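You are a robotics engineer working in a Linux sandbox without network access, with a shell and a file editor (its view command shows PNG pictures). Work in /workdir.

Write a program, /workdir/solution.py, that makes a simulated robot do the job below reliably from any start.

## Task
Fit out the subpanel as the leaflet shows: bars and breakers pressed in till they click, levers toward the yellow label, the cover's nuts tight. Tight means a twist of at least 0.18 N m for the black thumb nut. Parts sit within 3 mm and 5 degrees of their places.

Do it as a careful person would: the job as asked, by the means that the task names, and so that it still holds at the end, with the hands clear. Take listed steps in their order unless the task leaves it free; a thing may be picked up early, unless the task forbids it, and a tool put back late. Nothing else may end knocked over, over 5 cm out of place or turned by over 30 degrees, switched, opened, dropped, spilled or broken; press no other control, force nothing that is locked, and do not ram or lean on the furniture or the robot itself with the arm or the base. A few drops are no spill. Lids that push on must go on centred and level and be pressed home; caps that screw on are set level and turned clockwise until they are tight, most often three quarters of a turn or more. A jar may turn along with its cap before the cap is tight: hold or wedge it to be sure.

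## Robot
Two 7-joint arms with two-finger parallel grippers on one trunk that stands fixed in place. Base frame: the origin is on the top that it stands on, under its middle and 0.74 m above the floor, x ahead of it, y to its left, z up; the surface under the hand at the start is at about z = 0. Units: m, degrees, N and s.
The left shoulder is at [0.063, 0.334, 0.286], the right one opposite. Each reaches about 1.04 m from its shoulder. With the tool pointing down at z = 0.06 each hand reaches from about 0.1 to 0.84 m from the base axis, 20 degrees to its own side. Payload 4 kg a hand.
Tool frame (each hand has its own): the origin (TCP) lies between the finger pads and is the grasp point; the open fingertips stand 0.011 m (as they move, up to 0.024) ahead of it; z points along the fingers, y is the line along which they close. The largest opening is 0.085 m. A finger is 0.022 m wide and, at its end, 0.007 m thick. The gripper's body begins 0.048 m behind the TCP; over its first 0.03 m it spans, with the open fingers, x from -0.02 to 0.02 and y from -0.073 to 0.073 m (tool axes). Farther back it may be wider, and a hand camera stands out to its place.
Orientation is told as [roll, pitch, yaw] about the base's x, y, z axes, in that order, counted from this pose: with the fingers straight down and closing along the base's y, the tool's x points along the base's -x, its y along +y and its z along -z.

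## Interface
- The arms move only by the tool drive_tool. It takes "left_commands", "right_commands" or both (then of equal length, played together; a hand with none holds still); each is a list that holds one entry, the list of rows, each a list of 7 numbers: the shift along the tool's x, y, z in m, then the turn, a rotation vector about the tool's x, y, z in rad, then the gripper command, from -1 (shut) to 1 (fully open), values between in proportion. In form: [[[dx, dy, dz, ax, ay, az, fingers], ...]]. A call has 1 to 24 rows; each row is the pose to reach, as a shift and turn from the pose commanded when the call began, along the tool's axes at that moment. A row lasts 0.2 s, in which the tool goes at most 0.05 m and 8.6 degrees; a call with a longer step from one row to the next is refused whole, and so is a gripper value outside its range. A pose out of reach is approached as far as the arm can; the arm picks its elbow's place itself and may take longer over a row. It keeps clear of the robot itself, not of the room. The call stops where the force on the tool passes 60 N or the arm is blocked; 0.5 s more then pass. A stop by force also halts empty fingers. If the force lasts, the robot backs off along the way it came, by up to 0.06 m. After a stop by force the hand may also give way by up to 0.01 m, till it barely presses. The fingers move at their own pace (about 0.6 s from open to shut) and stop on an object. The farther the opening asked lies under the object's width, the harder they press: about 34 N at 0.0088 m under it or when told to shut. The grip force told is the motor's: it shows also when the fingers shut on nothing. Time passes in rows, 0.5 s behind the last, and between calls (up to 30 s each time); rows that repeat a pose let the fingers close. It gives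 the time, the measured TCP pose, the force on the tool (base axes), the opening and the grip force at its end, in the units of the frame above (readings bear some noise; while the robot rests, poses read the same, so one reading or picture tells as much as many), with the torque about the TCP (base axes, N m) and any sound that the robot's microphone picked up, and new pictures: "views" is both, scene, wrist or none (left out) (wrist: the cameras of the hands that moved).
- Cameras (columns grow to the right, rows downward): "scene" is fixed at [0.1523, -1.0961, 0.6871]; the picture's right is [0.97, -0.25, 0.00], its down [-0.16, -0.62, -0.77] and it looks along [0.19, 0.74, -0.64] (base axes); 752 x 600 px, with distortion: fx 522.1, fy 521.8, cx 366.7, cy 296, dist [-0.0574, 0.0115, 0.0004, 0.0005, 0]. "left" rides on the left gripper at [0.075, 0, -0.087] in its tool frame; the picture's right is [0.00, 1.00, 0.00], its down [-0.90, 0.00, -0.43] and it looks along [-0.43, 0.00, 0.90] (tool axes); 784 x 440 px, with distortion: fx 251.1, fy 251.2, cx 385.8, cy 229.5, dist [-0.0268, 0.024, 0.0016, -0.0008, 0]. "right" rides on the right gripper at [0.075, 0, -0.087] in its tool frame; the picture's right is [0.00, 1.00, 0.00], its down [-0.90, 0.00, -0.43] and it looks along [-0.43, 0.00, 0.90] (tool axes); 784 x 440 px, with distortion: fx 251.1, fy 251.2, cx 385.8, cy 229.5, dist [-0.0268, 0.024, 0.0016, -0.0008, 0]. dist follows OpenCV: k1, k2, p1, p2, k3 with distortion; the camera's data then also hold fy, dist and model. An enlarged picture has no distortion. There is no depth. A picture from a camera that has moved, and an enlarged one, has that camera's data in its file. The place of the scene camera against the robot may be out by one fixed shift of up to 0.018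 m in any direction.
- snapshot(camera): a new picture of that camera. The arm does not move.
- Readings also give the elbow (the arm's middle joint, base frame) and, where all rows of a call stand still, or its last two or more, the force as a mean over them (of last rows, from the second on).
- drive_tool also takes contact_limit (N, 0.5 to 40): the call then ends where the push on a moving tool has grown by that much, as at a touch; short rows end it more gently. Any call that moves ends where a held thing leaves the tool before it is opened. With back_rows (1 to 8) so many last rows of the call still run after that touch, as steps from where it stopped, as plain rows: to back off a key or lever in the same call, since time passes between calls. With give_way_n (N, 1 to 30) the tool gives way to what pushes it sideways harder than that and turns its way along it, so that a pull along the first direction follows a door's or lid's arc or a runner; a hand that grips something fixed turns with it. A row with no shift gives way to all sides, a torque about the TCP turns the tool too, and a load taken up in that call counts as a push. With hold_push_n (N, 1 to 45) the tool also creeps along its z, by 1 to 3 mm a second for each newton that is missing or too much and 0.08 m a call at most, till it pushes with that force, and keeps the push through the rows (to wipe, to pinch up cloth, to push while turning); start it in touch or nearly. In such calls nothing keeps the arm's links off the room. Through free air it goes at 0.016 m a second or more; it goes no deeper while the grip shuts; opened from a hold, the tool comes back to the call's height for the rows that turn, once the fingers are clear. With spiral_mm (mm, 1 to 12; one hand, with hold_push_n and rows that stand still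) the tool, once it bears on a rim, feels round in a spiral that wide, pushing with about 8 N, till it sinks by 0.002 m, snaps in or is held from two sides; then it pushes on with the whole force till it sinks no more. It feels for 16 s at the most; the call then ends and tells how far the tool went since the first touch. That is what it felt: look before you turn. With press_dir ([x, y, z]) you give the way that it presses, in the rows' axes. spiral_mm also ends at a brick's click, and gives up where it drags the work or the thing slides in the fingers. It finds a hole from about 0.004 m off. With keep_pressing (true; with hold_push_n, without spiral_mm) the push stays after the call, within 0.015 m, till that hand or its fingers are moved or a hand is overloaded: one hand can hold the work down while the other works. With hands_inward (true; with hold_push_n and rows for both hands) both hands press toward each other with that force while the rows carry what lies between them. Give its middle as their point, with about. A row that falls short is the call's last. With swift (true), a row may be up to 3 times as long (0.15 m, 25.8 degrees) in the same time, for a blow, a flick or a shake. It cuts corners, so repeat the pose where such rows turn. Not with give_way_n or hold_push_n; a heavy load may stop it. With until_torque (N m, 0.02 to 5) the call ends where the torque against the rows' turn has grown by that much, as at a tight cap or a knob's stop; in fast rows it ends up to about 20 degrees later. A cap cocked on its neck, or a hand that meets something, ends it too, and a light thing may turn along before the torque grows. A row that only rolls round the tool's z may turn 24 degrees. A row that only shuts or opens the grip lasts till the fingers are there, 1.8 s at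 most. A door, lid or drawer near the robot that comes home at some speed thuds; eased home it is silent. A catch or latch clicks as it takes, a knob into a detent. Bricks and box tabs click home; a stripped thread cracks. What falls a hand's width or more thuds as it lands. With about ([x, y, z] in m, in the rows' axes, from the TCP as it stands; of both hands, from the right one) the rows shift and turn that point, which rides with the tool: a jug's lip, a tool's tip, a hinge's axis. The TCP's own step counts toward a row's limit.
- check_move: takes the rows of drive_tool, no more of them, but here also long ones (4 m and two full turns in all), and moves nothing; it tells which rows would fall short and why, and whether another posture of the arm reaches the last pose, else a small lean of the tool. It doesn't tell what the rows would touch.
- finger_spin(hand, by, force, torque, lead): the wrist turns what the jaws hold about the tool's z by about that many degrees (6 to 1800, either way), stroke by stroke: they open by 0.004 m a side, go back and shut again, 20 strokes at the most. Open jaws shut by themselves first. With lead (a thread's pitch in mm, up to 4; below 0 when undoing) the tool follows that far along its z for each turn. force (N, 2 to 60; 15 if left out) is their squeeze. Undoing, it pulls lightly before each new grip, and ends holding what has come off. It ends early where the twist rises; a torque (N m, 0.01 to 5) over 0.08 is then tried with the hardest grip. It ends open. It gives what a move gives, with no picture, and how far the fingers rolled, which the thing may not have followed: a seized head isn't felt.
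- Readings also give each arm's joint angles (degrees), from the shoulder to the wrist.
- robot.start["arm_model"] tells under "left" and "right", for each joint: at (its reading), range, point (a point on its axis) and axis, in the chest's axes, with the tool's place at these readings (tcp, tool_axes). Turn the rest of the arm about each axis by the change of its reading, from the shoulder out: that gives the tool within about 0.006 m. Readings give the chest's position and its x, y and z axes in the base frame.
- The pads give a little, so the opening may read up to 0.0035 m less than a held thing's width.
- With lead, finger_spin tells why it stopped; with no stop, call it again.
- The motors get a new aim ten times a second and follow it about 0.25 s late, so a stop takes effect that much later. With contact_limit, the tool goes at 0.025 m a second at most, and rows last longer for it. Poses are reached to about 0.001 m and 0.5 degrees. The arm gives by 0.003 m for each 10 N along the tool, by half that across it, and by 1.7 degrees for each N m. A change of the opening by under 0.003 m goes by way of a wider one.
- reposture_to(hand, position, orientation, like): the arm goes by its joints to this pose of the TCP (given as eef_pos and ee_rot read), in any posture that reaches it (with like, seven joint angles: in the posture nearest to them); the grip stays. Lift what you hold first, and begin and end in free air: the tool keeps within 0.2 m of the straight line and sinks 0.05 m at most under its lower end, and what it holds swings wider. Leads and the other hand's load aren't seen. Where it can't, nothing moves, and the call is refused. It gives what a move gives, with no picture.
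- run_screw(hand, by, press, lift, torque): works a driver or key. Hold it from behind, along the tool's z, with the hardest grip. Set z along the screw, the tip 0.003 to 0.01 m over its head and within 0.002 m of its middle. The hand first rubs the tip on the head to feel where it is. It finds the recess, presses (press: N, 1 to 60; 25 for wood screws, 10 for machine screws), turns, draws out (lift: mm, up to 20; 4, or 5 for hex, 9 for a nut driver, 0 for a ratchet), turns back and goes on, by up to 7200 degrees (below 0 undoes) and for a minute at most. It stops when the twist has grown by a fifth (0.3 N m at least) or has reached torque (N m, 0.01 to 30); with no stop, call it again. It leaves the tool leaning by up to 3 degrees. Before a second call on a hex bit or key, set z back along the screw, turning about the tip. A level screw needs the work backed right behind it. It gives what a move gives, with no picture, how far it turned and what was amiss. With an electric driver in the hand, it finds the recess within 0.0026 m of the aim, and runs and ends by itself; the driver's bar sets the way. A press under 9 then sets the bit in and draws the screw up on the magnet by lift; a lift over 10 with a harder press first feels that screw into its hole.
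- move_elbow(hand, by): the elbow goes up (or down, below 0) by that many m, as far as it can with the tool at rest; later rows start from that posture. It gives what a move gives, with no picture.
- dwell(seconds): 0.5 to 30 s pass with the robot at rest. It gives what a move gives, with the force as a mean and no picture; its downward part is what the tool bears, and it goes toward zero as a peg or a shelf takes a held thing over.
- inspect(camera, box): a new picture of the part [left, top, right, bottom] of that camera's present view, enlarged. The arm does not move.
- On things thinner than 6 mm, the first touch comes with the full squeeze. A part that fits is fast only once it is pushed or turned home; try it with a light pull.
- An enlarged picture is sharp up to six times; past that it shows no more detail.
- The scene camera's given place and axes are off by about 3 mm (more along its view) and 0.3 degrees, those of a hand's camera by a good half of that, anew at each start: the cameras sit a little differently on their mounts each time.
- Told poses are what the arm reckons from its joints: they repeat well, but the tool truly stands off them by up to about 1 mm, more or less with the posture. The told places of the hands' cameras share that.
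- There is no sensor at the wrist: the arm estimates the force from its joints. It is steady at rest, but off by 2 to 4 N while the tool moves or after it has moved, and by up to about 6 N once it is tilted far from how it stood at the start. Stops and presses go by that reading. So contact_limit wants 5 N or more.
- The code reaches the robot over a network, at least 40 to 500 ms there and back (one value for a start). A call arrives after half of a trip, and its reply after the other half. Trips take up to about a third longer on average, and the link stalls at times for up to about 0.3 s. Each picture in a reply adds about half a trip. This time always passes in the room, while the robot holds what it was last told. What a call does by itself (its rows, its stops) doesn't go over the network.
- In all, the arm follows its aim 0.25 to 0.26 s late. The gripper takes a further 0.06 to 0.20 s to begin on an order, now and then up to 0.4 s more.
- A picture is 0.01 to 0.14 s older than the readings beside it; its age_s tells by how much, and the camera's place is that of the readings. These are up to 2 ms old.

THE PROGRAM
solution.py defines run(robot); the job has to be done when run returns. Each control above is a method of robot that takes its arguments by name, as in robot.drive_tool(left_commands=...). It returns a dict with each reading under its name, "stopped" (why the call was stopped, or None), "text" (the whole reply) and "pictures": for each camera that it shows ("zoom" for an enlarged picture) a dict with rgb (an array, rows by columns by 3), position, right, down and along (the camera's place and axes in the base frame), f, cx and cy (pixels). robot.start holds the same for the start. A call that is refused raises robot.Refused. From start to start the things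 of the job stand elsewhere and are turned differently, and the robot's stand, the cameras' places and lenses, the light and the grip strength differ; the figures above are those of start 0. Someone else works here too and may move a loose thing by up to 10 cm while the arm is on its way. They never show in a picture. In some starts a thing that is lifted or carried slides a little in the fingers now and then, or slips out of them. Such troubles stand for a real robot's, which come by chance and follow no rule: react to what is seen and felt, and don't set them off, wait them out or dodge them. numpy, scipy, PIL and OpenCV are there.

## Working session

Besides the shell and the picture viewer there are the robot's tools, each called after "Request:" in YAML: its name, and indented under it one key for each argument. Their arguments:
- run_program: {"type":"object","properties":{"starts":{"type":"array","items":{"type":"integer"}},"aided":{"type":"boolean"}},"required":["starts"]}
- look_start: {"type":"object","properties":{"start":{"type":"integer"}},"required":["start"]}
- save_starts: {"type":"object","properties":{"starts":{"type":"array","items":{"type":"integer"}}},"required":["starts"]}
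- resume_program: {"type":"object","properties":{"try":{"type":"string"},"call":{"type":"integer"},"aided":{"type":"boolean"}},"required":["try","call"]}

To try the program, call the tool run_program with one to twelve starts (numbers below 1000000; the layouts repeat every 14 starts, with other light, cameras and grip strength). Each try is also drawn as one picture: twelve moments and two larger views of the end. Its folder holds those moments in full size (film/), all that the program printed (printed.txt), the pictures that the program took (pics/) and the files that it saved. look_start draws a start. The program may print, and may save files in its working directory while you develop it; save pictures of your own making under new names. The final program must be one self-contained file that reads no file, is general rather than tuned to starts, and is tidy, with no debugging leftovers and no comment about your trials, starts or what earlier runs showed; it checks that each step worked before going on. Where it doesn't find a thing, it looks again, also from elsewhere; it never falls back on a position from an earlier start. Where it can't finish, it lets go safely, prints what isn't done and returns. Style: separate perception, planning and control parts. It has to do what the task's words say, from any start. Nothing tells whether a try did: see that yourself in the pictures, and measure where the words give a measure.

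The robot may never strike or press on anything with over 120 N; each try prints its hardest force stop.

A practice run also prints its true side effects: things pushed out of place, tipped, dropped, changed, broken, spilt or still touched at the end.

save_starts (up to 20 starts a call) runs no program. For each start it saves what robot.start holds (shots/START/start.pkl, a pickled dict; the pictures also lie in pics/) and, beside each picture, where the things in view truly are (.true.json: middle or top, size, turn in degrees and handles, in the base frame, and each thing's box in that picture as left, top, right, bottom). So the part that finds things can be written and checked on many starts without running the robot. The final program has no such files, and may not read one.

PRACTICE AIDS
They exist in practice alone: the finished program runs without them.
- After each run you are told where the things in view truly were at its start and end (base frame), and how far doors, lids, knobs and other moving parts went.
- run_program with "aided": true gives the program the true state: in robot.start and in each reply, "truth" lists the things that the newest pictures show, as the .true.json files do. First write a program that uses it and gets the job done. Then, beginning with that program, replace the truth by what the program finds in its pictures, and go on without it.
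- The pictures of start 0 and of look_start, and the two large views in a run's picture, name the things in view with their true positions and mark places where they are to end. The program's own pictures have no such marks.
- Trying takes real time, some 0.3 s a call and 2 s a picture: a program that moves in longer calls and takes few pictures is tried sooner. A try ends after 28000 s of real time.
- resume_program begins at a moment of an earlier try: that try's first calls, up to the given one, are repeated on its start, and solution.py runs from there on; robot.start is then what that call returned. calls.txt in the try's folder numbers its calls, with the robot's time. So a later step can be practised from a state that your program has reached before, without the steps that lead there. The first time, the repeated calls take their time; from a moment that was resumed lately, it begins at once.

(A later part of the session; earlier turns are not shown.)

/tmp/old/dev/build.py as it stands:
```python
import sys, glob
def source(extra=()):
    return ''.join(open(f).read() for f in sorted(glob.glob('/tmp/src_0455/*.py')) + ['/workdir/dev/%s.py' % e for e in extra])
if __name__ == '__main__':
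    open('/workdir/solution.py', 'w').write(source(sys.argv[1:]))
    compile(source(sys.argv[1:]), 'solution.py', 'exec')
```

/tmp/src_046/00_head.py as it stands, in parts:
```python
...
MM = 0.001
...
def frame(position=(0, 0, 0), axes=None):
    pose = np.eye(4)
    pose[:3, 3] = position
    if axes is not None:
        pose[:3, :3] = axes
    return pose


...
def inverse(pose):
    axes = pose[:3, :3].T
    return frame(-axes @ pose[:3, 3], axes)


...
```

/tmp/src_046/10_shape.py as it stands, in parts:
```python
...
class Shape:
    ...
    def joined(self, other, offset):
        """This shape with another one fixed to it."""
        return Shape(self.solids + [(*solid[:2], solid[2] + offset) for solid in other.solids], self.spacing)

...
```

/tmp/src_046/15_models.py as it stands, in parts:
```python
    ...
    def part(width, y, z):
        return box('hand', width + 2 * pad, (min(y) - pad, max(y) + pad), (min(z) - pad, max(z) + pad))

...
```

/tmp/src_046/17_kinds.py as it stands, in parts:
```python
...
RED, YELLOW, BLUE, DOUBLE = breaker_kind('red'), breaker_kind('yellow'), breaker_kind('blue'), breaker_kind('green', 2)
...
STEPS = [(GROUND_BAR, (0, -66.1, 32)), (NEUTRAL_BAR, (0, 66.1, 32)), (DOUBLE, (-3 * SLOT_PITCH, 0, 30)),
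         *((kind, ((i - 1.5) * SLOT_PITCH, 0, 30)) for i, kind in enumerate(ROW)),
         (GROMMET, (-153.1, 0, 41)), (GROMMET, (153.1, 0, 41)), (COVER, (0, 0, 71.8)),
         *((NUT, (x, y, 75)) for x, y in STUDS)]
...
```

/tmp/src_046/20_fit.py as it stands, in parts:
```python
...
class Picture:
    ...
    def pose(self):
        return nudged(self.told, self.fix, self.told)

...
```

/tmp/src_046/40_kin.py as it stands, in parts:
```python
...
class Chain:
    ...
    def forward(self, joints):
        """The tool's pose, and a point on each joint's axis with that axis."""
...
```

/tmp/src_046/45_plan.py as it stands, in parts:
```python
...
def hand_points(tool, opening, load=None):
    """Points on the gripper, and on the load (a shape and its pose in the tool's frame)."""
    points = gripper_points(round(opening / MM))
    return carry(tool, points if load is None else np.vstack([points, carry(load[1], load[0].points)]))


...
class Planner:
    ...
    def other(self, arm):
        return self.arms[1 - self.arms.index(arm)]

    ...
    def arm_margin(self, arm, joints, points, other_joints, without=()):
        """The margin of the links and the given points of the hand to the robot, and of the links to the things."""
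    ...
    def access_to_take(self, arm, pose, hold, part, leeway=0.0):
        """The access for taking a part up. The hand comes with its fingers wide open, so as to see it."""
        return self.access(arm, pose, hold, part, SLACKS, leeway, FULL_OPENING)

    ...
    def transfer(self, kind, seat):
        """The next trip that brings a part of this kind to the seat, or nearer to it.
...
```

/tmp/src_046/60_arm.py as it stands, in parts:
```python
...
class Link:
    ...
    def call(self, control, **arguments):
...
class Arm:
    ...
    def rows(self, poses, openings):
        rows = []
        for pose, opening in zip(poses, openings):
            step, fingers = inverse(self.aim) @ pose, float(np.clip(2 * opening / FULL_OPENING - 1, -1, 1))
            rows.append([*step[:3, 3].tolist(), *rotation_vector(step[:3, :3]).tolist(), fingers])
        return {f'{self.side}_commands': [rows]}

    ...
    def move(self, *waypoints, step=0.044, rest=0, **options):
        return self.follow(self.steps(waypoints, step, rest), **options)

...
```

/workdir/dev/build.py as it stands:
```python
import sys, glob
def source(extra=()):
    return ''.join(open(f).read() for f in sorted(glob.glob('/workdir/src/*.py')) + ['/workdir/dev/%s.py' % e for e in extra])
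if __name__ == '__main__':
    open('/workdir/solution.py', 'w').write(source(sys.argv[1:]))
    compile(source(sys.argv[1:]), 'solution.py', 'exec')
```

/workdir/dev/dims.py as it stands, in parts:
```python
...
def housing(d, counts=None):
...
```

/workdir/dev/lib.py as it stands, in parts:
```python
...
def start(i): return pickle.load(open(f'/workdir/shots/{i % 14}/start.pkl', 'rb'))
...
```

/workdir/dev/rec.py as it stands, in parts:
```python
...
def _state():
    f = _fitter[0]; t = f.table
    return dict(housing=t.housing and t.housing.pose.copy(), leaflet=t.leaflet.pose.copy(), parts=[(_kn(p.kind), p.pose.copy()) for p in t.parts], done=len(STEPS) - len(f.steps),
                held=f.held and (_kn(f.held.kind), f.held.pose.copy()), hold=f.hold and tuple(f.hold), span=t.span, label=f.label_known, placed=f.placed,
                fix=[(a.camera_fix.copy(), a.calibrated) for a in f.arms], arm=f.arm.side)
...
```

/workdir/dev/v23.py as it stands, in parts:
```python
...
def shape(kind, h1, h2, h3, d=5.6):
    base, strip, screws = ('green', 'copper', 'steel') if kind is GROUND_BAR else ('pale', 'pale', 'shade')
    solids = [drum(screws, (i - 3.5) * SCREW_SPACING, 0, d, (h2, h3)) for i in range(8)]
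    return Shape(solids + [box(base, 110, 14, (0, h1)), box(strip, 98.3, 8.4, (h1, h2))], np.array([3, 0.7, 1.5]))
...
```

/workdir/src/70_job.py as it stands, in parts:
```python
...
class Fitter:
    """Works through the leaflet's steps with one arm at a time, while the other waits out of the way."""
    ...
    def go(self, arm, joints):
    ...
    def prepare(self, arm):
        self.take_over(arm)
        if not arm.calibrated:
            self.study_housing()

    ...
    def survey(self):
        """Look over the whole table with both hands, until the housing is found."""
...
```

```bash
cd /workdir; tail -45 runs/047_start111/calls.txt | cut -c1-330; cat src/45_plan.py
```

```text
246 560.3 s inspect
247 564.8 s reposture_to
248 568.6 s reposture_to
249 570.0 s drive_tool
250 570.4 s inspect
251 571.9 s drive_tool
252 577.6 s drive_tool
253 578.0 s inspect
254 579.7 s drive_tool
255 583.1 s drive_tool
256 585.0 s drive_tool
257 587.9 s drive_tool
258 591.8 s reposture_to
259 595.6 s reposture_to
260 596.7 s drive_tool
261 597.0 s inspect
262 599.1 s drive_tool
263 600.4 s drive_tool
264 601.6 s drive_tool
265 606.6 s drive_tool
266 607.0 s inspect
267 608.9 s drive_tool
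268 610.4 s drive_tool
269 611.6 s drive_tool
270 614.7 s drive_tool
271 616.1 s drive_tool
272 618.1 s drive_tool
273 618.4 s inspect
274 623.1 s reposture_to
275 627.2 s reposture_to
276 630.6 s reposture_to
277 633.9 s reposture_to
278 636.5 s reposture_to
279 638.7 s reposture_to
280 640.3 s reposture_to
281 641.9 s reposture_to
282 643.7 s reposture_to
283 645.1 s reposture_to
284 646.4 s reposture_to
285 649.7 s reposture_to
286 652.2 s reposture_to
287 655.2 s reposture_to
288 685.6 s reposture_to
289 688.8 s reposture_to
290 692.1 s reposture_to


# ======================================================================================================================
# Planning: room, routes and grips
# ======================================================================================================================

TRAVEL_HEIGHT = 0.13
# How much wider than a part the fingers open to take it (the first that there is room for), and to let it go.
SLACKS, RELEASE = (12 * MM, 8 * MM, 5 * MM), 8 * MM
LEEWAY = 6 * MM
# How far a loose part may stand from where it was seen in the survey.
LOOSE_DOUBT = 3 * MM
FITTING_LEANS = (0, 7.5, 15, 22.5)
# The mast's pole between the arms, as balls.
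POLE = (np.linspace((0, 0, 0.1), (-0.12, 0, 0.8), 30), np.full(30, 0.024))

# A part's pose in the tool's frame, its width between the pads, the tool's lean, and whether it can be fitted so.
Hold = collections.namedtuple('Hold', 'pose width cost lean fits')
# The posture from which a hand can come straight down to a pose with its fingers so far open, and a cost for tightness.
Access = collections.namedtuple('Access', 'joints opening cost')
# One trip of a part: to a `seat` in the housing's frame, or else to a `place` on the table.
Transfer = collections.namedtuple('Transfer', 'cost arm part hold seat place')
Pick = collections.namedtuple('Pick', 'cost arm hold joints')
WayIn = collections.namedtuple('WayIn', 'arm hold seat access')
# Strokes that turn a nut clockwise by `arc` degrees from the yaw `first`; `joints` is the posture above their start.
Strokes = collections.namedtuple('Strokes', 'cost arm hold first arc joints')
View = collections.namedtuple('View', 'arm joints yaw offset')


def cheapest(options):
    return min(options, key=lambda option: option.cost, default=None)


def travel(postures):
    """About how many seconds the arm needs to pass through the postures."""
    return sum(0.8 + math.degrees(np.abs(b - a).max()) / 20 for a, b in itertools.pairwise(postures))


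def yaw_gap(a, b):
    return abs((a - b + 180) % 360 - 180)


def hold_for(grip, lean, less=0.0):
    """The hold with the tool leaning about the line along which the fingers close, and drawn back by `less`."""
    tool = frame(grip.centre) @ grip.facing @ turn('y', lean) @ frame(axes=TOOL_DOWN)
    return Hold(inverse(tool @ shift(z=grip.bite - less - fingertip(grip.width))), grip.width,
                abs(lean) / 5 + less / MM, abs(lean), False)


@functools.cache
def holds_of(kind):
    """All the ways to hold a part, the plainest first."""
    holds = []
    for (number, grip), lean in itertools.product(enumerate(kind.grips + kind.spare_grips), np.arange(-135, 136, 7.5)):
        spare = number >= len(kind.grips)
        fits = not spare and abs(lean) in FITTING_LEANS
        corner = 9 * MM * min(abs(math.sin(math.radians(lean))), abs(math.cos(math.radians(lean))))
        for less in np.arange(0, min(grip.bite + corner, 10 * MM) + 0.01 * MM, 2.5 * MM):
            hold = hold_for(grip, lean, less)
            points = hand_points(inverse(hold.pose), grip.width + 4 * MM)
            near = np.linalg.norm(points - kind.shape.middle, axis=1) < kind.shape.radius + 0.02
            if kind.shape.gap(points[near]).min() > 0.9 * MM:
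                cost = hold.cost + spare + max(0, abs(grip.centre[0]) / MM - 30) / 4
                holds += [hold._replace(pose=turn('z', flip) @ hold.pose, cost=cost, fits=fits) for flip in (0, 180)]
                fits = False
    return sorted(holds, key=lambda hold: hold.cost)


def from_above(pose, hold, askew=False):
    """Whether the hand comes from above, with its fingers about side by side, to hold a part that is so posed."""
    up = hold.pose[:3, :3] @ pose[2, :3]
    return up[2] < -0.56 and abs(up[1]) < (0.72 if askew else 0.2)


def short_of(grasp):
    """The pose from which the hand comes down to a grasp, without a sideways move between the fingers."""
    return shift(*0.03 * unit(UP - grasp[2, 1] * grasp[:3, 1])) @ grasp


def ball_gap(points, centres, radii):
    """Each point's distance from the nearest ball."""
    return (cdist(points, centres) - radii).min(1)


@functools.cache
def gripper_points(opening_mm):
    """Points along the gripper's edges, and the corners of its fingertips."""
    sides = [side * (opening_mm / 2 + thickness) * MM for side in (-1, 1) for thickness in (0, 7)]
    return np.vstack([gripper_shape(opening_mm).points,
                      *itertools.product((-11 * MM, 11 * MM), sides, [fingertip(opening_mm * MM)])])


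def hand_points(tool, opening, load=None):
    """Points on the gripper, and on the load (a shape and its pose in the tool's frame)."""
    points = gripper_points(round(opening / MM))
    return carry(tool, points if load is None else np.vstack([points, carry(load[1], load[0].points)]))


def raised(tool, opening, load=None):
    """The pose straight above at which the hand and its load pass over everything."""
    return shift(z=max(0.0, TRAVEL_HEIGHT - hand_points(tool, opening, load)[:, 2].min())) @ tool


class Planner:
    """Finds postures, routes and grips that keep clear of the things and of the robot itself.

    A margin is the room that is left beyond what is wanted; it is below zero where things come too close. Humps are
    points at which the fingertips have met something unseen.
    """

    def __init__(self, table, arms):
        self.table, self.arms, self.failed_grasps, self.humps = table, arms, [], []
        self.parking = {arm: arm.chain.solve(pointing_down(0.17, arm.outward * 0.67, 0.30, -60 * arm.outward))
                        for arm in arms}

    def other(self, arm):
        return self.arms[1 - self.arms.index(arm)]

    def gaps(self, points, without=(), floor=0.0):
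        """Each point's distance from the floor's level and the things, as far as it is under 6 cm."""
        gaps = np.minimum(points[:, 2] - floor, 0.06)
        for thing in self.table.things(without):
            local = carry(inverse(thing.pose), points)
            near = (np.abs(local - thing.shape.middle) < thing.shape.size / 2 + 0.06).all(1)
            if near.any():
                gaps[near] = np.minimum(gaps[near], thing.shape.gap(local[near]) - (LOOSE_DOUBT if thing.kind else 0))
        return gaps

    def arm_margin(self, arm, joints, points, other_joints, without=()):
        """The margin of the links and the given points of the hand to the robot, and of the links to the things."""
        centres, radii, link = arm.chain.links(joints)
        other = self.other(arm).chain
        hand = carry(other.forward(other_joints)[0], [(0, 0, -0.02), (0, 0, -0.09), (0.06, 0, -0.12)])
        balls = [np.concatenate(v) for v in zip(other.links(other_joints), (hand, np.full(3, 0.075)), POLE)]
        moving = link > 0
        return min(ball_gap(points[::3], *balls).min() - 0.015,
                   ball_gap(points[::3], centres[link < 2], radii[link < 2]).min() - 0.012,
                   (ball_gap(centres[moving], *balls) - radii[moving]).min() - 0.015,
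                   (self.gaps(centres[moving], without) - radii[moving]).min() + 0.01)

    def travel_margin(self, arm, joints, opening, load=None, other_joints=None):
        """The margin of a posture that the arm passes through on its travels."""
        points = hand_points(arm.chain.forward(joints)[0], opening, load)
        other_joints = self.other(arm).joints if other_joints is None else other_joints
        return min(points[:, 2].min() - (TRAVEL_HEIGHT - 0.015), self.gaps(points[::3]).min() - 0.015,
                   self.arm_margin(arm, joints, points, other_joints))

    def route(self, arm, goal, load=None):
        """Postures that lead from the present one to the goal, each within a short swing of the one before."""
        def drawn_in(swing, roll, height):
            joints = arm.chain.solve(pointing_down(*arm.chain.foot + (0.33, 0), height, 0) @ turn('z', 180))
            return np.r_[arm.chain.swing(swing), joints[1:6], roll[6]]

        def margin(joints):
            return self.travel_margin(arm, joints, arm.width, load)

        def keeps(postures, least):
            return all(margin(a + share * (b - a)) > least for a, b in itertools.pairwise(postures)
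                       for share in np.linspace(0, 1, 2 + int(np.abs(b - a).max() / 0.08))[1:])

        start, ways = arm.joints, [[]]
        for height in (0.25, 0.36):
            first, last = drawn_in(start, start, height), drawn_in(goal, goal, height)
            ways += [[(first + last) / 2], [first], [last], [first, last],
                     [first, drawn_in(start, goal, height), last], [first, drawn_in(goal, start, height), last]]
        backed = [self.backed_off(arm, joints) for joints in (start, goal)]
        ways += [[*before, *way, *after] for way in ways
                 for before, after in (([backed[0]], []), ([], [backed[1]]), ([backed[0]], [backed[1]]))]
        ways.sort(key=lambda way: travel([start, *way, goal]))
        at_ends = min(0, margin(start), margin(goal))
        for least, way in itertools.product((at_ends - 2 * MM, at_ends - 8 * MM), ways):
            if keeps([start, *way, goal], least):
                return [p for a, b in itertools.pairwise([start, *way, goal])
                        for p in np.linspace(a, b, 2 + int(abs(arm.chain.swing(b) - arm.chain.swing(a)) / 1.2))[1:]]
        raise Trouble(f'the {arm.side} arm has no free way')

    @staticmethod
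    def backed_off(arm, joints):
        """A posture near this one with the hand higher and farther from the robot."""
        tool = arm.chain.forward(joints)[0]
        inward = unit(np.r_[arm.chain.foot - tool[:2, 3], 0]) * (np.linalg.norm(arm.chain.foot - tool[:2, 3]) > 0.5)
        posture = arm.chain.solve(frame((0.08, 0, 0.04) + 0.08 * inward) @ tool, joints)
        return joints if posture is None else posture

    def start_cost(self, arm, joints):
        """About how long it takes to clear the other arm away, calibrate this one and bring it into a posture."""
        other = self.other(arm)
        clearing = 0 if self.is_parked(other) else travel([other.joints, self.parking[other]]) + 5
        return clearing + 15 * (not arm.calibrated) + travel([arm.joints, joints])

    def is_parked(self, arm):
        return distance(arm.pose, arm.chain.forward(self.parking[arm])[0]) < 0.02

    def views(self, arms, point, offsets, height):
        """Postures from which a hand's camera looks down on a point that lies one of the offsets ahead of it."""
        for arm, yaw, offset in itertools.product(arms, range(0, 360, 15), offsets):
            tool = standing(*point[:2], height, yaw) @ pointing_down(CAMERA_ON_TOOL[0, 3] - offset, 0, 0, 0)
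            joints, parked = arm.chain.solve(tool), self.parking[self.other(arm)]
            if joints is not None and self.travel_margin(arm, joints, FULL_OPENING, None, parked) > 0.01:
                yield View(arm, joints, yaw, offset)

    def search_view(self, point, earlier):
        """A view of the point, from another side than the earlier ones."""
        def cost(view):
            novelty = min([90, *(yaw_gap(view.yaw, v.yaw) for v in earlier)])
            return self.start_cost(view.arm, view.joints) + 100 * view.offset - novelty / 3
        return min(self.views(self.arms, point, (0.07, 0.17), 0.26), key=cost, default=None)

    def second_view(self, arm, point):
        """A view of the point with this hand, from another side than its present one."""
        yaw = yaw_of(arm.pose @ frame(axes=TOOL_DOWN))
        views = (view for view in self.views([arm], point, (0.07,), 0.2) if yaw_gap(view.yaw, yaw) > 50)
        return min(views, key=lambda view: travel([arm.joints, view.joints]), default=None)

    def housing_views(self, arm):
        """Three views of the housing from far apart, if possible facing its long walls."""
        housing = self.table.housing.pose

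        def merit(views):
            apart = min(yaw_gap(a.yaw, b.yaw) for a, b in itertools.combinations(views, 2))
            walls = sum(any(v.offset > 0.15 and yaw_gap(v.yaw, yaw_of(housing) + side) < 25 for v in views)
                        for side in (90, -90))
            return min(apart, 80) + 40 * walls - travel([arm.joints, *(v.joints for v in views)])

        views = sorted(self.views([arm], housing[:3, 3], (0.1, 0.2), 0.24), key=lambda v: v.joints[6])
        triples = [*itertools.combinations(views, 3), *itertools.combinations(views[::-1], 3)]
        if not triples:
            raise Trouble(f'the {arm.side} hand cannot look at the housing')
        return max(triples, key=merit)

    def access(self, arm, pose, hold, part, slacks=(RELEASE,), leeway=0.0, opening_above=0.0):
        """How the arm gets down to the part in this hold, were the part at this pose; None if it cannot.

        With a leeway, a plan that was made before is kept although the margins have shrunk a little. A part that
        lies askew may lean on another, on which the fingers must not close.
        """
        tool, load, without = pose @ inverse(hold.pose), (part.shape, hold.pose), [part]
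        if (joints := arm.chain.solve(tool, leeway=leeway)) is None:
            return None
        floor = min(carry(pose, part.shape.points)[:, 2].min(), 4 * MM)

        def clearance(slack):
            points = hand_points(tool, min(hold.width + slack, FULL_OPENING))
            return min(self.gaps(points, without, floor).min(), slack / 2)

        slack = max(slacks, key=clearance)
        opening, gap = min(hold.width + slack, FULL_OPENING), clearance(slack)
        if part.askew and pose is part.pose:
            gap = min(gap, self.gaps(hand_points(tool, hold.width), without, floor).min())
        lowest = hand_points(tool, opening)[:, 2].min()
        humps = sum(np.linalg.norm(tool[:2, 3] - hump[:2]) < 0.03 and lowest < hump[2] + MM for hump in self.humps)
        if gap < 1.2 * MM - leeway / 8 or humps > 1:
            return None
        top, margin, at_limit, wrist_bend = raised(tool, opening, load), np.inf, np.inf, np.inf
        for share in (0, 0.5, 1):
            tool_there = blend(tool, top, share)
            if (joints := arm.chain.solve(tool_there, joints, leeway)) is None:
                return None
            points = hand_points(tool_there, max(opening, opening_above * (share == 1)), load)
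            margin = min(margin, self.arm_margin(arm, joints, points, self.parking[self.other(arm)], without))
            at_limit = min(at_limit, np.degrees(np.minimum(joints - arm.chain.low, arm.chain.high - joints)).min())
            wrist_bend = min(wrist_bend, abs(math.degrees(joints[5])))
            if margin < -leeway:
                return None
        cost = 2 * max(0, slacks[0] / 2 - gap) / MM + 0.5 * max(0, 14 - lowest / MM) + 25 * humps
        cost += 0.5 * max(0, 10 - at_limit) + 0.6 * max(0, 35 - wrist_bend) + max(0, 12 - margin / MM)
        cost += 25 * sum(distance(tool, t) < 0.006 and angle_between(tool, t) < 20 for t in self.failed_grasps)
        return Access(joints, opening, cost)

    def access_to_take(self, arm, pose, hold, part, leeway=0.0):
        """The access for taking a part up. The hand comes with its fingers wide open, so as to see it."""
        return self.access(arm, pose, hold, part, SLACKS, leeway, FULL_OPENING)

    def ways_in(self, part, seat):
        """The ways to bring a part into the seat. The tool leans only as far as it must to have room."""
        ways, known = [], {}
        for lean in FITTING_LEANS:
            holds = [hold for hold in holds_of(part.kind) if hold.fits and hold.lean == lean]
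            for arm, hold, degrees in itertools.product(self.arms, holds, part.kind.turns):
                turned = seat @ turn('z', degrees)
                key = arm, (np.round(turned @ inverse(hold.pose), 3) + 0.0).tobytes()
                if key not in known:
                    known[key] = self.access(arm, self.table.housing.pose @ turned, hold, part)
                if known[key]:
                    ways.append(WayIn(arm, hold, turned, known[key]))
            if any(way.access.cost < 7 for way in ways):
                break
        return ways

    def fitting(self, part, pose, ways):
        """The best trip straight into the seat by one of these ways, for a part at this pose; or None."""
        transfers = []
        for _, group in itertools.groupby(ways if tilt_of(pose) < 15 else (), lambda way: (way.arm, id(way.hold))):
            group = list(group)
            if pick := self.access_to_take(group[0].arm, pose, group[0].hold, part):
                for arm, hold, seat, put in group:
                    time = self.start_cost(arm, pick.joints) + travel([pick.joints, put.joints])
                    transfers.append(Transfer(time + pick.cost + 2 * put.cost + hold.cost, arm, part, hold, seat, None))
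        return cheapest(transfers)

    def strokes(self, seat):
        """The best strokes for running a nut down at this seat, or None. The tool leans only for want of room."""
        nut, options = Thing(NUT.shape, self.table.housing.pose @ seat, NUT), []
        for size in FITTING_LEANS:
            for arm, lean in itertools.product(self.arms, {size, -size}):
                hold = hold_for(NUT.grips[0], lean)
                free = [self.access(arm, nut.pose @ turn('z', -15 * i), hold, nut, SLACKS[:1]) for i in range(24)] * 2
                for first, count in itertools.product(range(24), range(4, 14)):
                    arc = free[first:first + count]
                    if all(arc) and np.abs(np.diff([access.joints for access in arc], axis=0)).max() < 1:
                        cost = self.start_cost(arm, arc[0].joints) + 4 * max(access.cost for access in arc)
                        cost += 600 / (count - 1) + 5 * size
                        options.append(Strokes(cost, arm, hold, -15 * first, 15 * (count - 1), arc[0].joints))
            if options and cheapest(options).cost < 100:
                break
        return cheapest(options)

    def free_spots(self, part, seat):
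        """Spots on the bare table, the handiest for this part and its seat first."""
        room = self.table.room[self.table.room[:, 2] > part.shape.size[:2].min() / 2 + 0.02]
        room = room[self.gaps(np.c_[room[:, :2], np.full(len(room), 0.07)], [part]) > 0.035]
        from_feet = cdist(room[:, :2], [arm.chain.foot for arm in self.arms]).min(1)
        goal = carry(self.table.housing.pose, seat[:3, 3])
        to_goal, to_part = cdist(room[:, :2], [goal[:2], part.middle[:2]]).T
        cost = to_goal + 0.5 * to_part + 5 * np.maximum(0, 0.25 - from_feet) - 4 * np.minimum(room[:, 2], 0.07)
        spots = []
        for spot in room[np.argsort(cost), :2]:
            if all(np.linalg.norm(spot - other) > 0.05 for other in spots):
                spots.append(spot)
        return spots[:25]

    def fits_on_table(self, part, pose):
        points = carry(pose, part.shape.points[::5])
        room = self.table.room[cdist(points[:, :2], self.table.room[:, :2]).argmin(1), 2]
        gaps = [shape.gap(carry(inverse(at), points)).min() for shape, at in self.table.bodies([part])]
        return room.min() > 0.014 and min(gaps) > 0.025

    def places(self, part, seat, rest):
        """Poses on the table in which the part can be laid, a list for each spot."""
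        for spot in self.free_spots(part, seat):
            poses = [standing(*spot, 0, yaw) @ rest for yaw in range(0, 360, 30)]
            yield [pose for pose in poses if self.fits_on_table(part, pose)]

    def setting_down(self, part, picks, places, onward):
        """The best trip with one of the picks to one of the places. `onward` tells the cost of going on from there."""
        transfers = []
        for poses in places:
            puts = []
            for pose, pick in itertools.product(poses, picks):
                if put := self.access(pick.arm, pose, pick.hold, part):
                    cost = pick.cost + travel([pick.joints, put.joints]) + put.cost
                    puts.append(Transfer(cost, pick.arm, part, pick.hold, None, pose))
            options = {id(put.place): put for put in sorted(puts, key=lambda put: -put.cost)}
            for put in sorted(options.values(), key=lambda put: put.cost)[:6]:
                if following := onward(put.place):
                    transfers.append(put._replace(cost=put.cost + following.cost))
            if len(transfers) > 5:
                break
        return cheapest(transfers)

    def picks(self, part, pose, rest, count):
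        """The best few ways to take up a part at this pose so that it can be laid down in the given rest."""
        picks = []
        for hold in holds_of(part.kind):
            if len(picks) >= count and 2 * hold.cost > sorted(pick.cost for pick in picks)[count - 1]:
                break
            if not (from_above(pose, hold, part.askew) and from_above(rest, hold)):
                continue
            if hand_points(rest @ inverse(hold.pose), hold.width + RELEASE)[:, 2].min() <= 1.5 * MM:
                continue
            for arm in self.arms:
                if access := self.access_to_take(arm, pose, hold, part):
                    cost = 2 * hold.cost + access.cost + 0.5 * self.start_cost(arm, access.joints)
                    picks.append(Pick(cost, arm, hold, access.joints))
        picks.sort(key=lambda pick: pick.cost)
        return picks[:count] + [pick for pick in picks[count:] if pick.arm is not picks[0].arm][:1]

    def relay(self, part, seat, ways):
        """A trip to a better place on the table, for a part that lies by an arm's foot, too far off or tumbled."""
        def onward(rest, place):
            if tilt_of(rest) == 0:
                return self.fitting(part, place, ways)
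            return cheapest(pick for better in part.kind.better_rests(rest)
                            for pick in self.picks(part, place, better, 1))

        lying = part.kind.rest_of(part.pose)
        for rest in [*part.kind.better_rests(lying), lying]:
            picks, places = self.picks(part, part.pose, rest, 3), self.places(part, seat, rest)
            if picks and (transfer := self.setting_down(part, picks, places, functools.partial(onward, rest))):
                return transfer
        return None

    def transfer(self, kind, seat):
        """The next trip that brings a part of this kind to the seat, or nearer to it.

        One that lies askew may be in the way, and goes first.
        """
        parts = sorted((part for part in self.table.parts if part.kind is kind), key=lambda part: tilt_of(part.pose))
        parts = [part for part in parts if part.askew] or parts
        ways = self.ways_in(parts[0], seat) if parts else []
        direct = cheapest(filter(None, (self.fitting(part, part.pose, ways) for part in parts)))
        return direct or next(filter(None, (self.relay(part, seat, ways) for part in parts if ways)), None)

    def laying_aside(self, arm, part, hold, seat):
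        """Where an arm can lay down the part that it holds, or None."""
        pick = Pick(0, arm, hold, arm.joints)
        for rest in part.kind.rests:
            places = self.places(part, seat, rest)
            if from_above(rest, hold) and (transfer := self.setting_down(part, [pick], places, lambda _: pick)):
                return transfer.place
        return None
```

View /workdir/runs/047_start111/film.png

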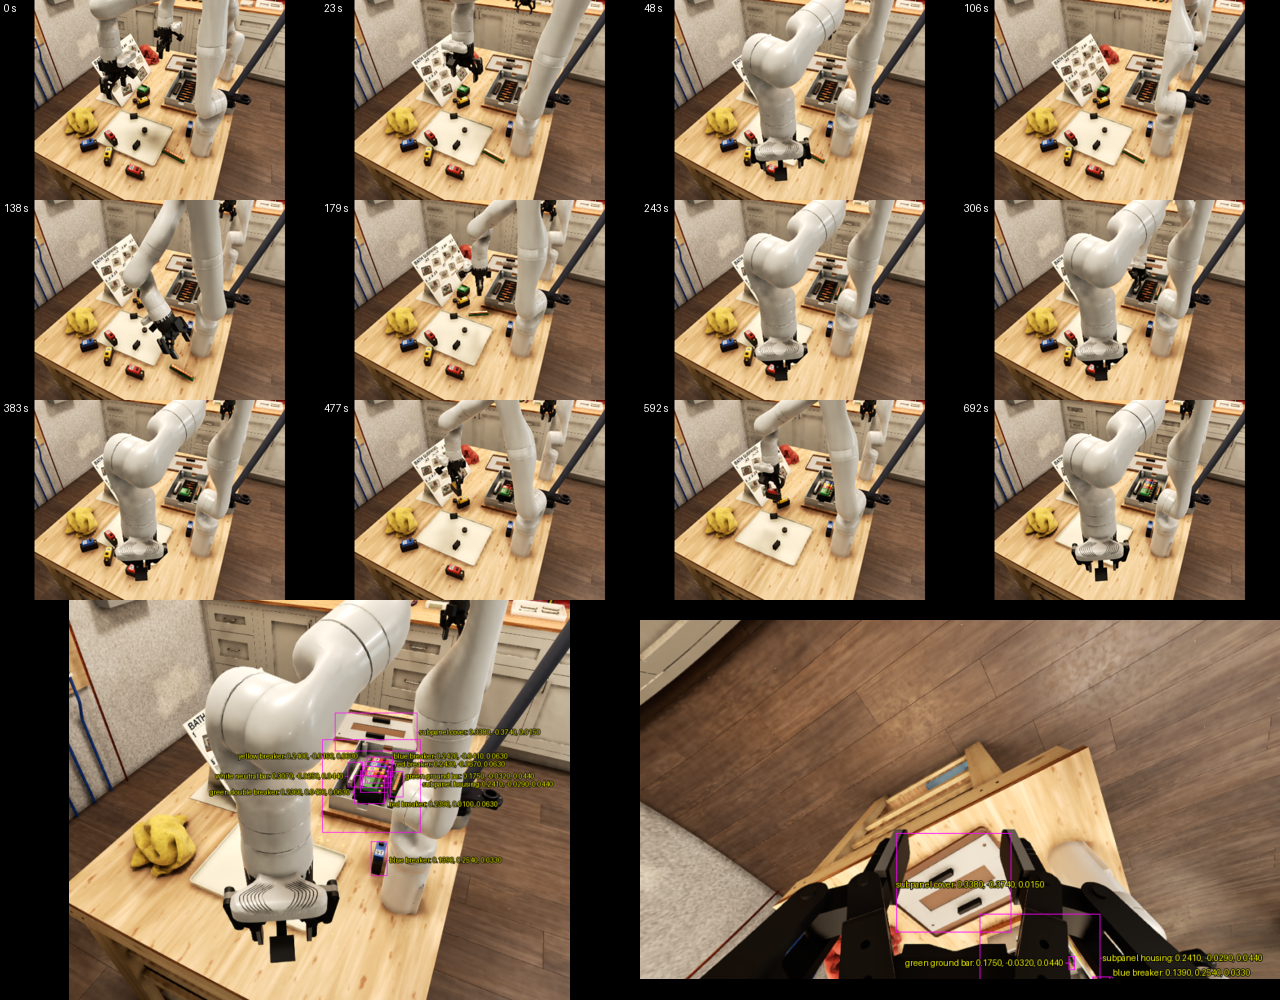

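```bash
cd /workdir; cat src/60_arm.py | sed -n 1,175p; cat src/40_kin.py; ls dev/x*.py; cat dev/x22.py
```

```text
# ======================================================================================================================
# Control: one arm
# ======================================================================================================================

class Link:
    """The line to the robot. It keeps the last readings, and whether the last sound was that of a catch taking."""

    def __init__(self, robot):
        self.robot, self.readings, self.clicked = robot, dict(robot.start), False

    def call(self, control, **arguments):
        try:
            reply = getattr(self.robot, control)(**arguments)
        except self.robot.Refused as refusal:
            raise Trouble(f'{control} was refused: {refusal}') from None
        for sound in re.findall('snap|click|pop', str(reply.get('heard'))):
            self.clicked = sound != 'pop'
        self.readings.update(reply)
        return reply


class Arm:
    """Moves one hand by poses in the base frame and takes its camera's pictures."""

    def __init__(self, link, side):
        self.link, self.side, self.outward = link, side, 1 if side == 'left' else -1
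        self.chain = Chain(link.readings, side)
        self.aim, self.opening, self.stopped = self.pose, FULL_OPENING, None
        self.camera_fix, self.calibrated = np.zeros(6), False
        lens = link.readings['pictures'][side]
        self.focal, self.centre = lens['f'], np.array([lens['cx'], lens['cy']])
        self.picture_size = np.array(lens['rgb'].shape[1::-1])

    def reading(self, name):
        return np.array(self.link.readings[f'{self.side}_{name}'], float)

    @property
    def pose(self):
        return frame(self.reading('eef_pos'),
                     Rotation.from_euler('xyz', self.reading('ee_rot'), degrees=True).as_matrix() @ TOOL_DOWN)

    @property
    def joints(self):
        return np.radians(self.reading('joint angles'))

    @property
    def width(self):
        return float(self.reading('gripper_width'))

    def command(self, control, goal, **arguments):
        """Make a call that should end at the goal. Returns whether it got there without a stop."""
        self.stopped = self.link.call(control, **arguments)['stopped']
        self.aim = self.pose if self.stopped or goal is None else goal
        return not self.stopped

    def rows(self, poses, openings):
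        rows = []
        for pose, opening in zip(poses, openings):
            step, fingers = inverse(self.aim) @ pose, float(np.clip(2 * opening / FULL_OPENING - 1, -1, 1))
            rows.append([*step[:3, 3].tolist(), *rotation_vector(step[:3, :3]).tolist(), fingers])
        return {f'{self.side}_commands': [rows]}

    def follow(self, poses, **options):
        """Drive through the poses, one to a row. Returns whether the last one was commanded without a stop."""
        parts = (poses[first:first + 24] for first in range(0, len(poses), 24))
        return all(self.command('drive_tool', part[-1], views='none', **self.rows(part, [self.opening] * 24), **options)
                   for part in parts)

    def steps(self, waypoints, step, rest=0):
        """Rows along the waypoints, none longer than `step` or 7.5 degrees, easing in and out."""
        poses = [self.aim, *waypoints]
        lengths = [max(distance(a, b) / step, angle_between(a, b) / 7.5, 1e-6) for a, b in itertools.pairwise(poses)]
        marks = np.r_[0, np.cumsum(lengths)]
        sizes = np.ones(math.ceil(marks[-1] - 1e-3) or 1)
        if len(sizes) > 2:
            sizes = np.r_[0.35, 0.7, sizes[2:], 0.65, 0.3]
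        rows = []
        for mark in np.cumsum(sizes) / sizes.sum() * marks[-1]:
            i = min(np.searchsorted(marks, mark, 'right') - 1, len(lengths) - 1)
            rows.append(blend(poses[i], poses[i + 1], min(1.0, (mark - marks[i]) / lengths[i])))
        return rows + rows[-1:] * rest

    def move(self, *waypoints, step=0.044, rest=0, **options):
        return self.follow(self.steps(waypoints, step, rest), **options)

    def settle(self, target):
        """Go to a pose nearby in free air and take out what error remains."""
        self.move(target, step=0.02, rest=1)
        for _ in range(2):
            if distance(self.pose, target) < 0.3 * MM and angle_between(self.pose, target) < 0.25:
                break
            self.aim = self.pose
            self.follow([target] * 2)

    def lower(self, depth, force):
        """Go straight down slowly until the push has grown by the force. Returns whether it did."""
        return not self.move(shift(z=-depth) @ self.aim, step=1.8 * MM, contact_limit=force)

    def reposture(self, joints, halvings=4):
        """Go by the joints to a posture, in shorter stretches if the way is refused as a whole."""
        pose = self.chain.forward(joints)[0]
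        angles = Rotation.from_matrix(pose[:3, :3] @ TOOL_DOWN).as_euler('xyz', degrees=True)
        try:
            return self.command('reposture_to', pose, hand=self.side, position=pose[:3, 3].tolist(),
                                orientation=angles.tolist(), like=np.degrees(joints).tolist())
        except Trouble:
            if not halvings:
                raise
        return all(self.reposture(goal, halvings - 1) for goal in ((self.joints + joints) / 2, joints))

    def set_fingers(self, opening):
        self.opening = min(opening, FULL_OPENING)
        self.follow([self.aim])

    def stroke(self, poses, squeeze, stages):
        """Shut the fingers to `squeeze` and turn through the poses, in so many stages.

        Returns whether the opening changed from stage to stage: the pads then slide over the ridges of what they hold.
        """
        self.set_fingers(squeeze)
        widths = [self.width]
        for stage in np.array_split(poses, stages):
            if not self.follow(list(stage)):
                raise Trouble(f'the {self.side} hand was stopped: {self.stopped}')
            widths.append(self.width)
        return np.ptp(widths) > 0.5 * MM

    def meets_torque(self, torque, degrees):
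        """Whether what is between the fingers resists with the torque within so many degrees of a clockwise turn."""
        self.command('finger_spin', None, hand=self.side, by=degrees, force=30, torque=torque, lead=THREAD_PITCH / MM)
        self.opening = self.width
        return 'torque' in str(self.stopped)

    def look(self, points, margin=0.0):
        """An enlarged picture that holds these points and a margin around them."""
        local = carry(inverse(self.pose @ CAMERA_ON_TOOL), np.atleast_2d(points))
        depth = np.maximum(local[:, 2:], 0.02)
        pixels, border = self.centre + self.focal * local[:, :2] / depth, self.focal * margin / depth + 4
        low, high = (np.clip(v, 0, self.picture_size) for v in ((pixels - border).min(0), (pixels + border).max(0)))
        size = self.picture_size * max(((high - low) / self.picture_size).max(), 1 / 6)
        corner = np.clip((low + high - size) / 2, 0, self.picture_size - size)
        return self.picture(corner, size)

    def look_around(self, share):
        """A picture of a share of the camera's view, on the side away from the fingers."""
        return self.picture(np.array([self.picture_size[0] * (1 - share) / 2, 0]), self.picture_size * share)

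    def picture(self, corner, size):
        reply = self.link.call('inspect', camera=self.side, box=[int(round(v)) for v in (*corner, *(corner + size))])
        return Picture(reply['pictures']['zoom'], self.camera_fix, self.pose, self.width)


# ======================================================================================================================
# Planning: the arms' kinematics
# ======================================================================================================================

class Chain:
    """One arm's joints, from the model that the robot tells at its start. Angles are in radians."""

    WRIST_TO_TCP = 0.31
    MARGINS = np.radians([6, 6, 6, 0, 6, 6, 6])

    def __init__(self, start, side):
        model = start['arm_model'][side]
        chest = frame(start['chest position'], np.array(start['chest axes']).T)
        self.zero = np.radians(model['at'])
        self.low, self.high = np.radians(model['range']).T + np.array([self.MARGINS, -self.MARGINS])
        self.low[3], self.high[3] = self.low[3] + math.radians(8), self.high[3] - math.radians(1)
        self.points, self.axes = carry(chest, model['point']), unit(np.array(model['axis']) @ chest[:3, :3].T)
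        self.tool = chest @ frame(model['tcp'], Rotation.from_matrix(np.array(model['tool_axes']).T).as_matrix())
        self.cross = np.array([np.cross(np.eye(3), axis) for axis in self.axes])
        self.foot = self.points[0, :2]

    def forward(self, joints):
        """The tool's pose, and a point on each joint's axis with that axis."""
        change = (joints - self.zero)[:, None, None]
        turns = np.eye(3) + np.sin(change) * self.cross + (1 - np.cos(change)) * (self.cross @ self.cross)
        axes, offset = np.eye(3), np.zeros(3)
        points, directions = np.empty((7, 3)), np.empty((7, 3))
        for i in range(7):
            points[i], directions[i] = axes @ self.points[i] + offset, axes @ self.axes[i]
            axes = axes @ turns[i]
            offset = points[i] - axes @ self.points[i]
        return frame(offset, axes) @ self.tool, points, directions

    def swing(self, joints):
        """The first joint's angle that points the arm at where its wrist is in this posture."""
        x, y = self.forward(joints)[1][5, :2] - self.foot
        return math.atan2(y, x) * np.sign(self.axes[0, 2])

    def solve(self, pose, near=None, leeway=0.0):
        """Joint angles for a tool pose with the elbow straight up, or None. A leeway (m) loosens the joints' limits."""
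        wrist = pose[:3, 3] - self.WRIST_TO_TCP * pose[:3, 2] - self.points[1]
        if not 0.22 - leeway < np.linalg.norm(wrist) < 0.75 + leeway:
            return None
        if near is None:
            joints = np.radians([0.0, 25, 0, 90, 0, 65, 0])
            joints[0] = math.atan2(wrist[1], wrist[0]) * np.sign(self.axes[0, 2])
            tool, _, directions = self.forward(joints)
            spin = tool[:3, :3].T @ pose[:3, :3]
            roll = math.atan2(spin[1, 0] - spin[0, 1], spin[0, 0] + spin[1, 1])
            joints[6] = roll * np.sign(directions[6] @ tool[:3, 2])
        else:
            joints = near.copy()
        free = [0, 1, 3, 4, 5, 6]
        for _ in range(25):
            tool, points, directions = self.forward(joints)
            error = np.r_[pose[:3, 3] - tool[:3, 3], 0.3 * cv2.Rodrigues(pose[:3, :3] @ tool[:3, :3].T)[0][:, 0]]
            if np.abs(error).max() < 0.3 * MM:
                if near is None:
                    joints = (joints + np.pi) % (2 * np.pi) - np.pi
                return joints if (np.minimum(joints - self.low, self.high - joints) > -2 * leeway).all() else None
            slopes = np.vstack([np.cross(directions, tool[:3, 3] - points).T, 0.3 * directions.T])[:, free]
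            step = slopes.T @ np.linalg.solve(slopes @ slopes.T + 1e-4 * np.eye(6), error)
            joints[free] += step / max(1, np.abs(step).max() / 0.5)
        return None

    def links(self, joints):
        """Balls that cover the column, upper arm, forearm and wrist: their centres, radii, and the link of each."""
        tool, points, _ = self.forward(joints)
        corners = [np.r_[self.foot, 0.02], points[1], points[3], points[5], tool[:3, 3] - 0.15 * tool[:3, 2]]
        centres = np.vstack([np.linspace(a, b, 12) for a, b in itertools.pairwise(corners)])
        return centres, np.repeat([0.047, 0.055, 0.048, 0.043], 12), np.repeat(range(4), 12)
dev/x1.py
dev/x10.py
dev/x11.py
dev/x12.py
dev/x13.py
dev/x14.py
dev/x15.py
dev/x16.py
dev/x17.py
dev/x18.py
dev/x19.py
dev/x2.py
dev/x20.py
dev/x21.py
dev/x22.py
dev/x23.py
dev/x3.py
dev/x4.py
dev/x5.py
dev/x6.py
dev/x7.py
dev/x8.py
dev/x9.py
dev/x_survey.py
dev/xn.py
dev/xp.py
dev/xs.py

def run(robot):
    f = restore(robot); arm = f.arms[1]; P = f.planner
    log('joints', [np.degrees(a.joints).round(0) for a in f.arms], fmt(arm.pose), 'margin', P.travel_margin(arm, arm.joints, arm.width))
    q = np.radians([70, 58, 0, 47, -31, 72, -91.]); goal = arm.chain.forward(q)[0]
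    for w in (0.085, 0.02):
        r = f.link.call('check_move', **arm.rows([goal], [w])); log(w, {k: v for k, v in r.items() if k != 'pictures'})
    rng = np.random.default_rng(0); out = []
    while len(out) < 150:
        ang, rad = rng.uniform(-100, 80), rng.uniform(0.07, 0.16)
        pose = standing(0.063 + rad * math.cos(math.radians(ang)), 0.334 + rad * math.sin(math.radians(ang)), rng.choice([0.1, 0.16]), rng.uniform(0, 360)) @ turn('y', rng.uniform(-45, 45)) @ frame(axes=TOOL_DOWN)
        q = arm.chain.solve(pose)
        if q is None: continue
        m = P.arm_margin(arm, q, hand_points(pose, 0.085), f.arms[0].joints)
        if not -0.025 < m < 0.03: continue
        r = f.link.call('check_move', **arm.rows([pose], [0.085]))
        out.append((pose, q, m, r['text']))
    pickle.dump((out, f.arms[0].joints, arm.joints), open('checks.pkl', 'wb'))
    for pose, q, m, text in sorted(out, key=lambda o: o[2])[::6]: print('%.1f' % (m / MM), fmt(pose), text[:330].replace('\n', ' '))
    def attempt():
        try: log('went', arm.reposture(q, 0), fmt(arm.pose))
        except Trouble as t: log('refused')
    attempt()
    arm.set_fingers(0.02); log('closed')
    r = f.link.call('check_move', **arm.rows([goal], [0.02])); log(r['text'][:400])
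    attempt()
```

```bash
cd /workdir/dev; cat > x24.py <<'E'

def run(robot):
    f = Fitter(robot); f.survey(); P = f.planner
    kind, offset = STEPS[7][0], np.array(STEPS[7][1]) * MM
    for k, o in STEPS[:7]:
        f.table.housing.shape = f.table.housing.shape.joined(k.shape, np.array(o) * MM)
    f.table.parts = [p for p in f.table.parts if p.kind is not BLUE or p.pose[0, 3] < 0.2]
    seat = frame(offset)
    arm = f.arms[0]
    f.prepare(arm)
    with open('state0000.pkl', 'wb') as fh: pickle.dump(dict(_state(), room=f.table.room, n=_n[0], start={k: v for k, v in robot.start.items() if k != 'pictures'}), fh)
    for i in range(3):
        t = P.transfer(kind, seat)
        a = P.access_to_take(t.arm, t.part.pose, t.hold, t.part)
        goal = t.arm.chain.forward(a.joints)[0]
        log('goal', fmt(goal), np.degrees(a.joints).round(1), 'margin %.1f' % (P.arm_margin(t.arm, a.joints, hand_points(goal, 0.085), P.other(t.arm).joints) / MM), 'w', t.arm.width)
        P.failed_grasps.append(t.part.pose @ inverse(t.hold.pose))
        f.prepare(t.arm)
        try:
            f.go(t.arm, a.joints)
            log('arrived')
            break
        except Trouble as e:
            log('trouble', e, fmt(t.arm.pose), np.degrees(t.arm.joints).round(1), 'margin %.1f' % (P.arm_margin(t.arm, t.arm.joints, hand_points(t.arm.pose, t.arm.width), P.other(t.arm).joints) / MM))
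            r = f.link.call('check_move', **t.arm.rows([goal], [0.085])); log(r['text'][:400])
    t.arm.move(goal, step=0.01, rest=2)
    log('driven', fmt(t.arm.pose), np.degrees(t.arm.joints).round(1), t.arm.stopped)
    robot.snapshot(camera='scene')
E
cd ..; python3 dev/build.py rec x24; sed -n '/^STEPS/,+4p' src/*.py
```

```text
STEPS = [(GROUND_BAR, (0, -66.1, 32)), (NEUTRAL_BAR, (0, 66.1, 32)), (DOUBLE, (-3 * SLOT_PITCH, 0, 30)),
         *((kind, ((i - 1.5) * SLOT_PITCH, 0, 30)) for i, kind in enumerate(ROW)),
         (GROMMET, (-153.1, 0, 41)), (GROMMET, (153.1, 0, 41)), (COVER, (0, 0, 71.8)),
         *((NUT, (x, y, 75)) for x, y in STUDS)]
```

Request:
run_program:
  starts: [111]

```text
start 111: the program ran to its end; ended at 165 s after 61 calls; force stops 0; side effects: none; picture: runs/048_start111/film.png
truly, at the start (base frame, m): subpanel housing middle [0.241, -0.029, 0.044], turned -87.0 degrees; cable grommet middle [0.438, 0.293, 0.019], turned -56.0 degrees; cable grommet middle [0.332, 0.451, 0.019], turned 174.0 degrees; subpanel cover middle [0.338, -0.374, 0.015], turned 6.0 degrees; green double breaker middle [0.488, 0.088, 0.033], turned -5.0 degrees; red breaker middle [0.459, 0.473, 0.037], turned -111.0 degrees; yellow breaker middle [0.412, 0.556, 0.033], turned -158.0 degrees; blue breaker middle [0.139, 0.254, 0.033], turned 8.0 degrees; red breaker middle [0.27, 0.575, 0.033], turned -86.0 degrees; blue breaker middle [0.527, 0.551, 0.033], turned -44.0 degrees; yellow breaker middle [0.44, 0.181, 0.033], turned 148.0 degrees; white neutral bar middle [0.338, -0.374, 0.016], turned 6.0 degrees; green ground bar middle [0.157, 0.425, 0.012], turned -8.0 degrees; black thumb nut middle [0.341, 0.352, 0.015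], turned -55.0 degrees; black thumb nut middle [0.501, 0.172, 0.011], turned 88.0 degrees; cream breaker tray middle [0.375, 0.39, 0.007], turned -90.0 degrees
truly, at the end (base frame, m): subpanel housing middle [0.241, -0.029, 0.044], turned -87.0 degrees; cable grommet middle [0.438, 0.293, 0.019], turned -56.0 degrees; cable grommet middle [0.332, 0.451, 0.019], turned 174.0 degrees; subpanel cover middle [0.338, -0.374, 0.015], turned 6.0 degrees; green double breaker middle [0.488, 0.088, 0.033], turned -5.0 degrees; red breaker middle [0.459, 0.473, 0.037], turned -111.0 degrees; yellow breaker middle [0.412, 0.556, 0.033], turned -158.0 degrees; blue breaker middle [0.139, 0.254, 0.033], turned 8.0 degrees; red breaker middle [0.27, 0.575, 0.033], turned -86.0 degrees; blue breaker middle [0.527, 0.551, 0.033], turned -44.0 degrees; yellow breaker middle [0.44, 0.181, 0.033], turned 148.0 degrees; white neutral bar middle [0.338, -0.374, 0.016], turned 6.0 degrees; green ground bar middle [0.157, 0.425, 0.012], turned -8.0 degrees; black thumb nut middle [0.341, 0.352, 0.015], turned -55.0 degrees; black thumb nut middle [0.501, 0.172, 0.011], turned 88.0 degrees; cream breaker tray middle [0.375, 0.39, 0.007], turned -90.0 degrees
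.0 4.1 | -0.0 0.0 6.4] 0.96 (32.2s)
 107 c35 calib p9 [241.7 -29.0 -0.5 | -0.0 -0.0 93.1] 0.65 fix [-0.1 -1.8 -2.5] [-0.26 -0.09 -0.06] (4.2s)
 107 c35 label -1.00 
 107 c35 == blue breaker ('right', '[142.1 253.0 -1.2 | 0.0 0.0 8.3]', 'seat', 'hold 0 cost 63') 
 107 c35 goal [142.2 253.0 192.2 | -180.0 0.0 8.3] [ 81.8  43.1   0.   63.7  -0.   73.1 -73.5] margin -97.7 w 0.0853
 143 c48 calib p12 [241.6 -29.5 -0.5 | 0.0 -0.0 -86.6] 0.65 fix [ 0.6 -1.3  1.9] [-0.29  0.04  0.  ] (4.4s)
 156 c49     REFUSED reposture_to was refused: it found no way there; nothing moved [81.83455165059318, 43.14951223527898, 0.0, 63.73742582601056, -0.030263124096398083, 73.10351304549513, -73.50206631562948] [73.5, 32.6, 0.7, 75.7, -0.5, 71.7, -64.4]
 158 c50     REFUSED reposture_to was refused: it found no way there; nothing moved [81.83455165059318, 43.14951223527898, 0.0, 63.73742582601056, -0.030263124096398083, 73.10351304549513, -73.50206631562948] [77.8, 38.0, 0.5, 69.6, -0.4, 72.6, -68.9]
 160 c51     REFUSED reposture_to was refused: it found no way there; nothing moved [81.83455165059318, 43.14951223527898, 0.0, 63.73742582601056, -0.030263124096398083, 73.10351304549513, -73.50206631562948] [79.9, 40.5, 0.5, 66.7, -0.4, 72.8, -71.1]
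 161 c52     REFUSED reposture_to was refused: it found no way there; nothing moved [81.83455165059318, 43.14951223527898, 0.0, 63.73742582601056, -0.030263124096398083, 73.10351304549513, -73.50206631562948] [80.9, 41.9, 0.5, 65.0, -0.4, 73.1, -72.1]
 162 c53     REFUSED reposture_to was refused: it found no way there; nothing moved [81.83455165059318, 43.14951223527898, 0.0, 63.73742582601056, -0.030263124096398083, 73.10351304549513, -73.50206631562948] [81.4, 42.5, 0.5, 64.2, -0.4, 73.2, -72.6]
 162 c53 trouble reposture_to was refused: it found no way there; nothing moved [147.6 248.8 195.6 | -179.9 0.1 8.4] [ 81.4  42.5   0.5  64.2  -0.4  73.2 -72.6] margin 5.7
 162 c54 right hand would fall short: row 1 (row 1: the arm would meet the other arm; short by 0.008 m and 0.0 degrees; no clear posture reaches the last pose from here; it does with the tool turned by [15.0, 2.0, 0.0] degrees about the base axes)
 162 c54 == blue breaker ('right', '[142.1 253.0 -1.2 | 0.0 0.0 8.3]', 'seat', 'hold 0 cost 52') 
 162 c54 goal [142.2 253.0 192.2 | -180.0 0.0 8.3] [ 81.8  43.1   0.   63.7  -0.   73.1 -73.5] margin 0.1 w 0.0853
 162 c54 arrived
 164 c55 driven [147.7 248.7 195.4 | -179.9 0.1 8.4] [ 81.4  42.5   0.5  64.3  -0.5  73.1 -72.5] None
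```

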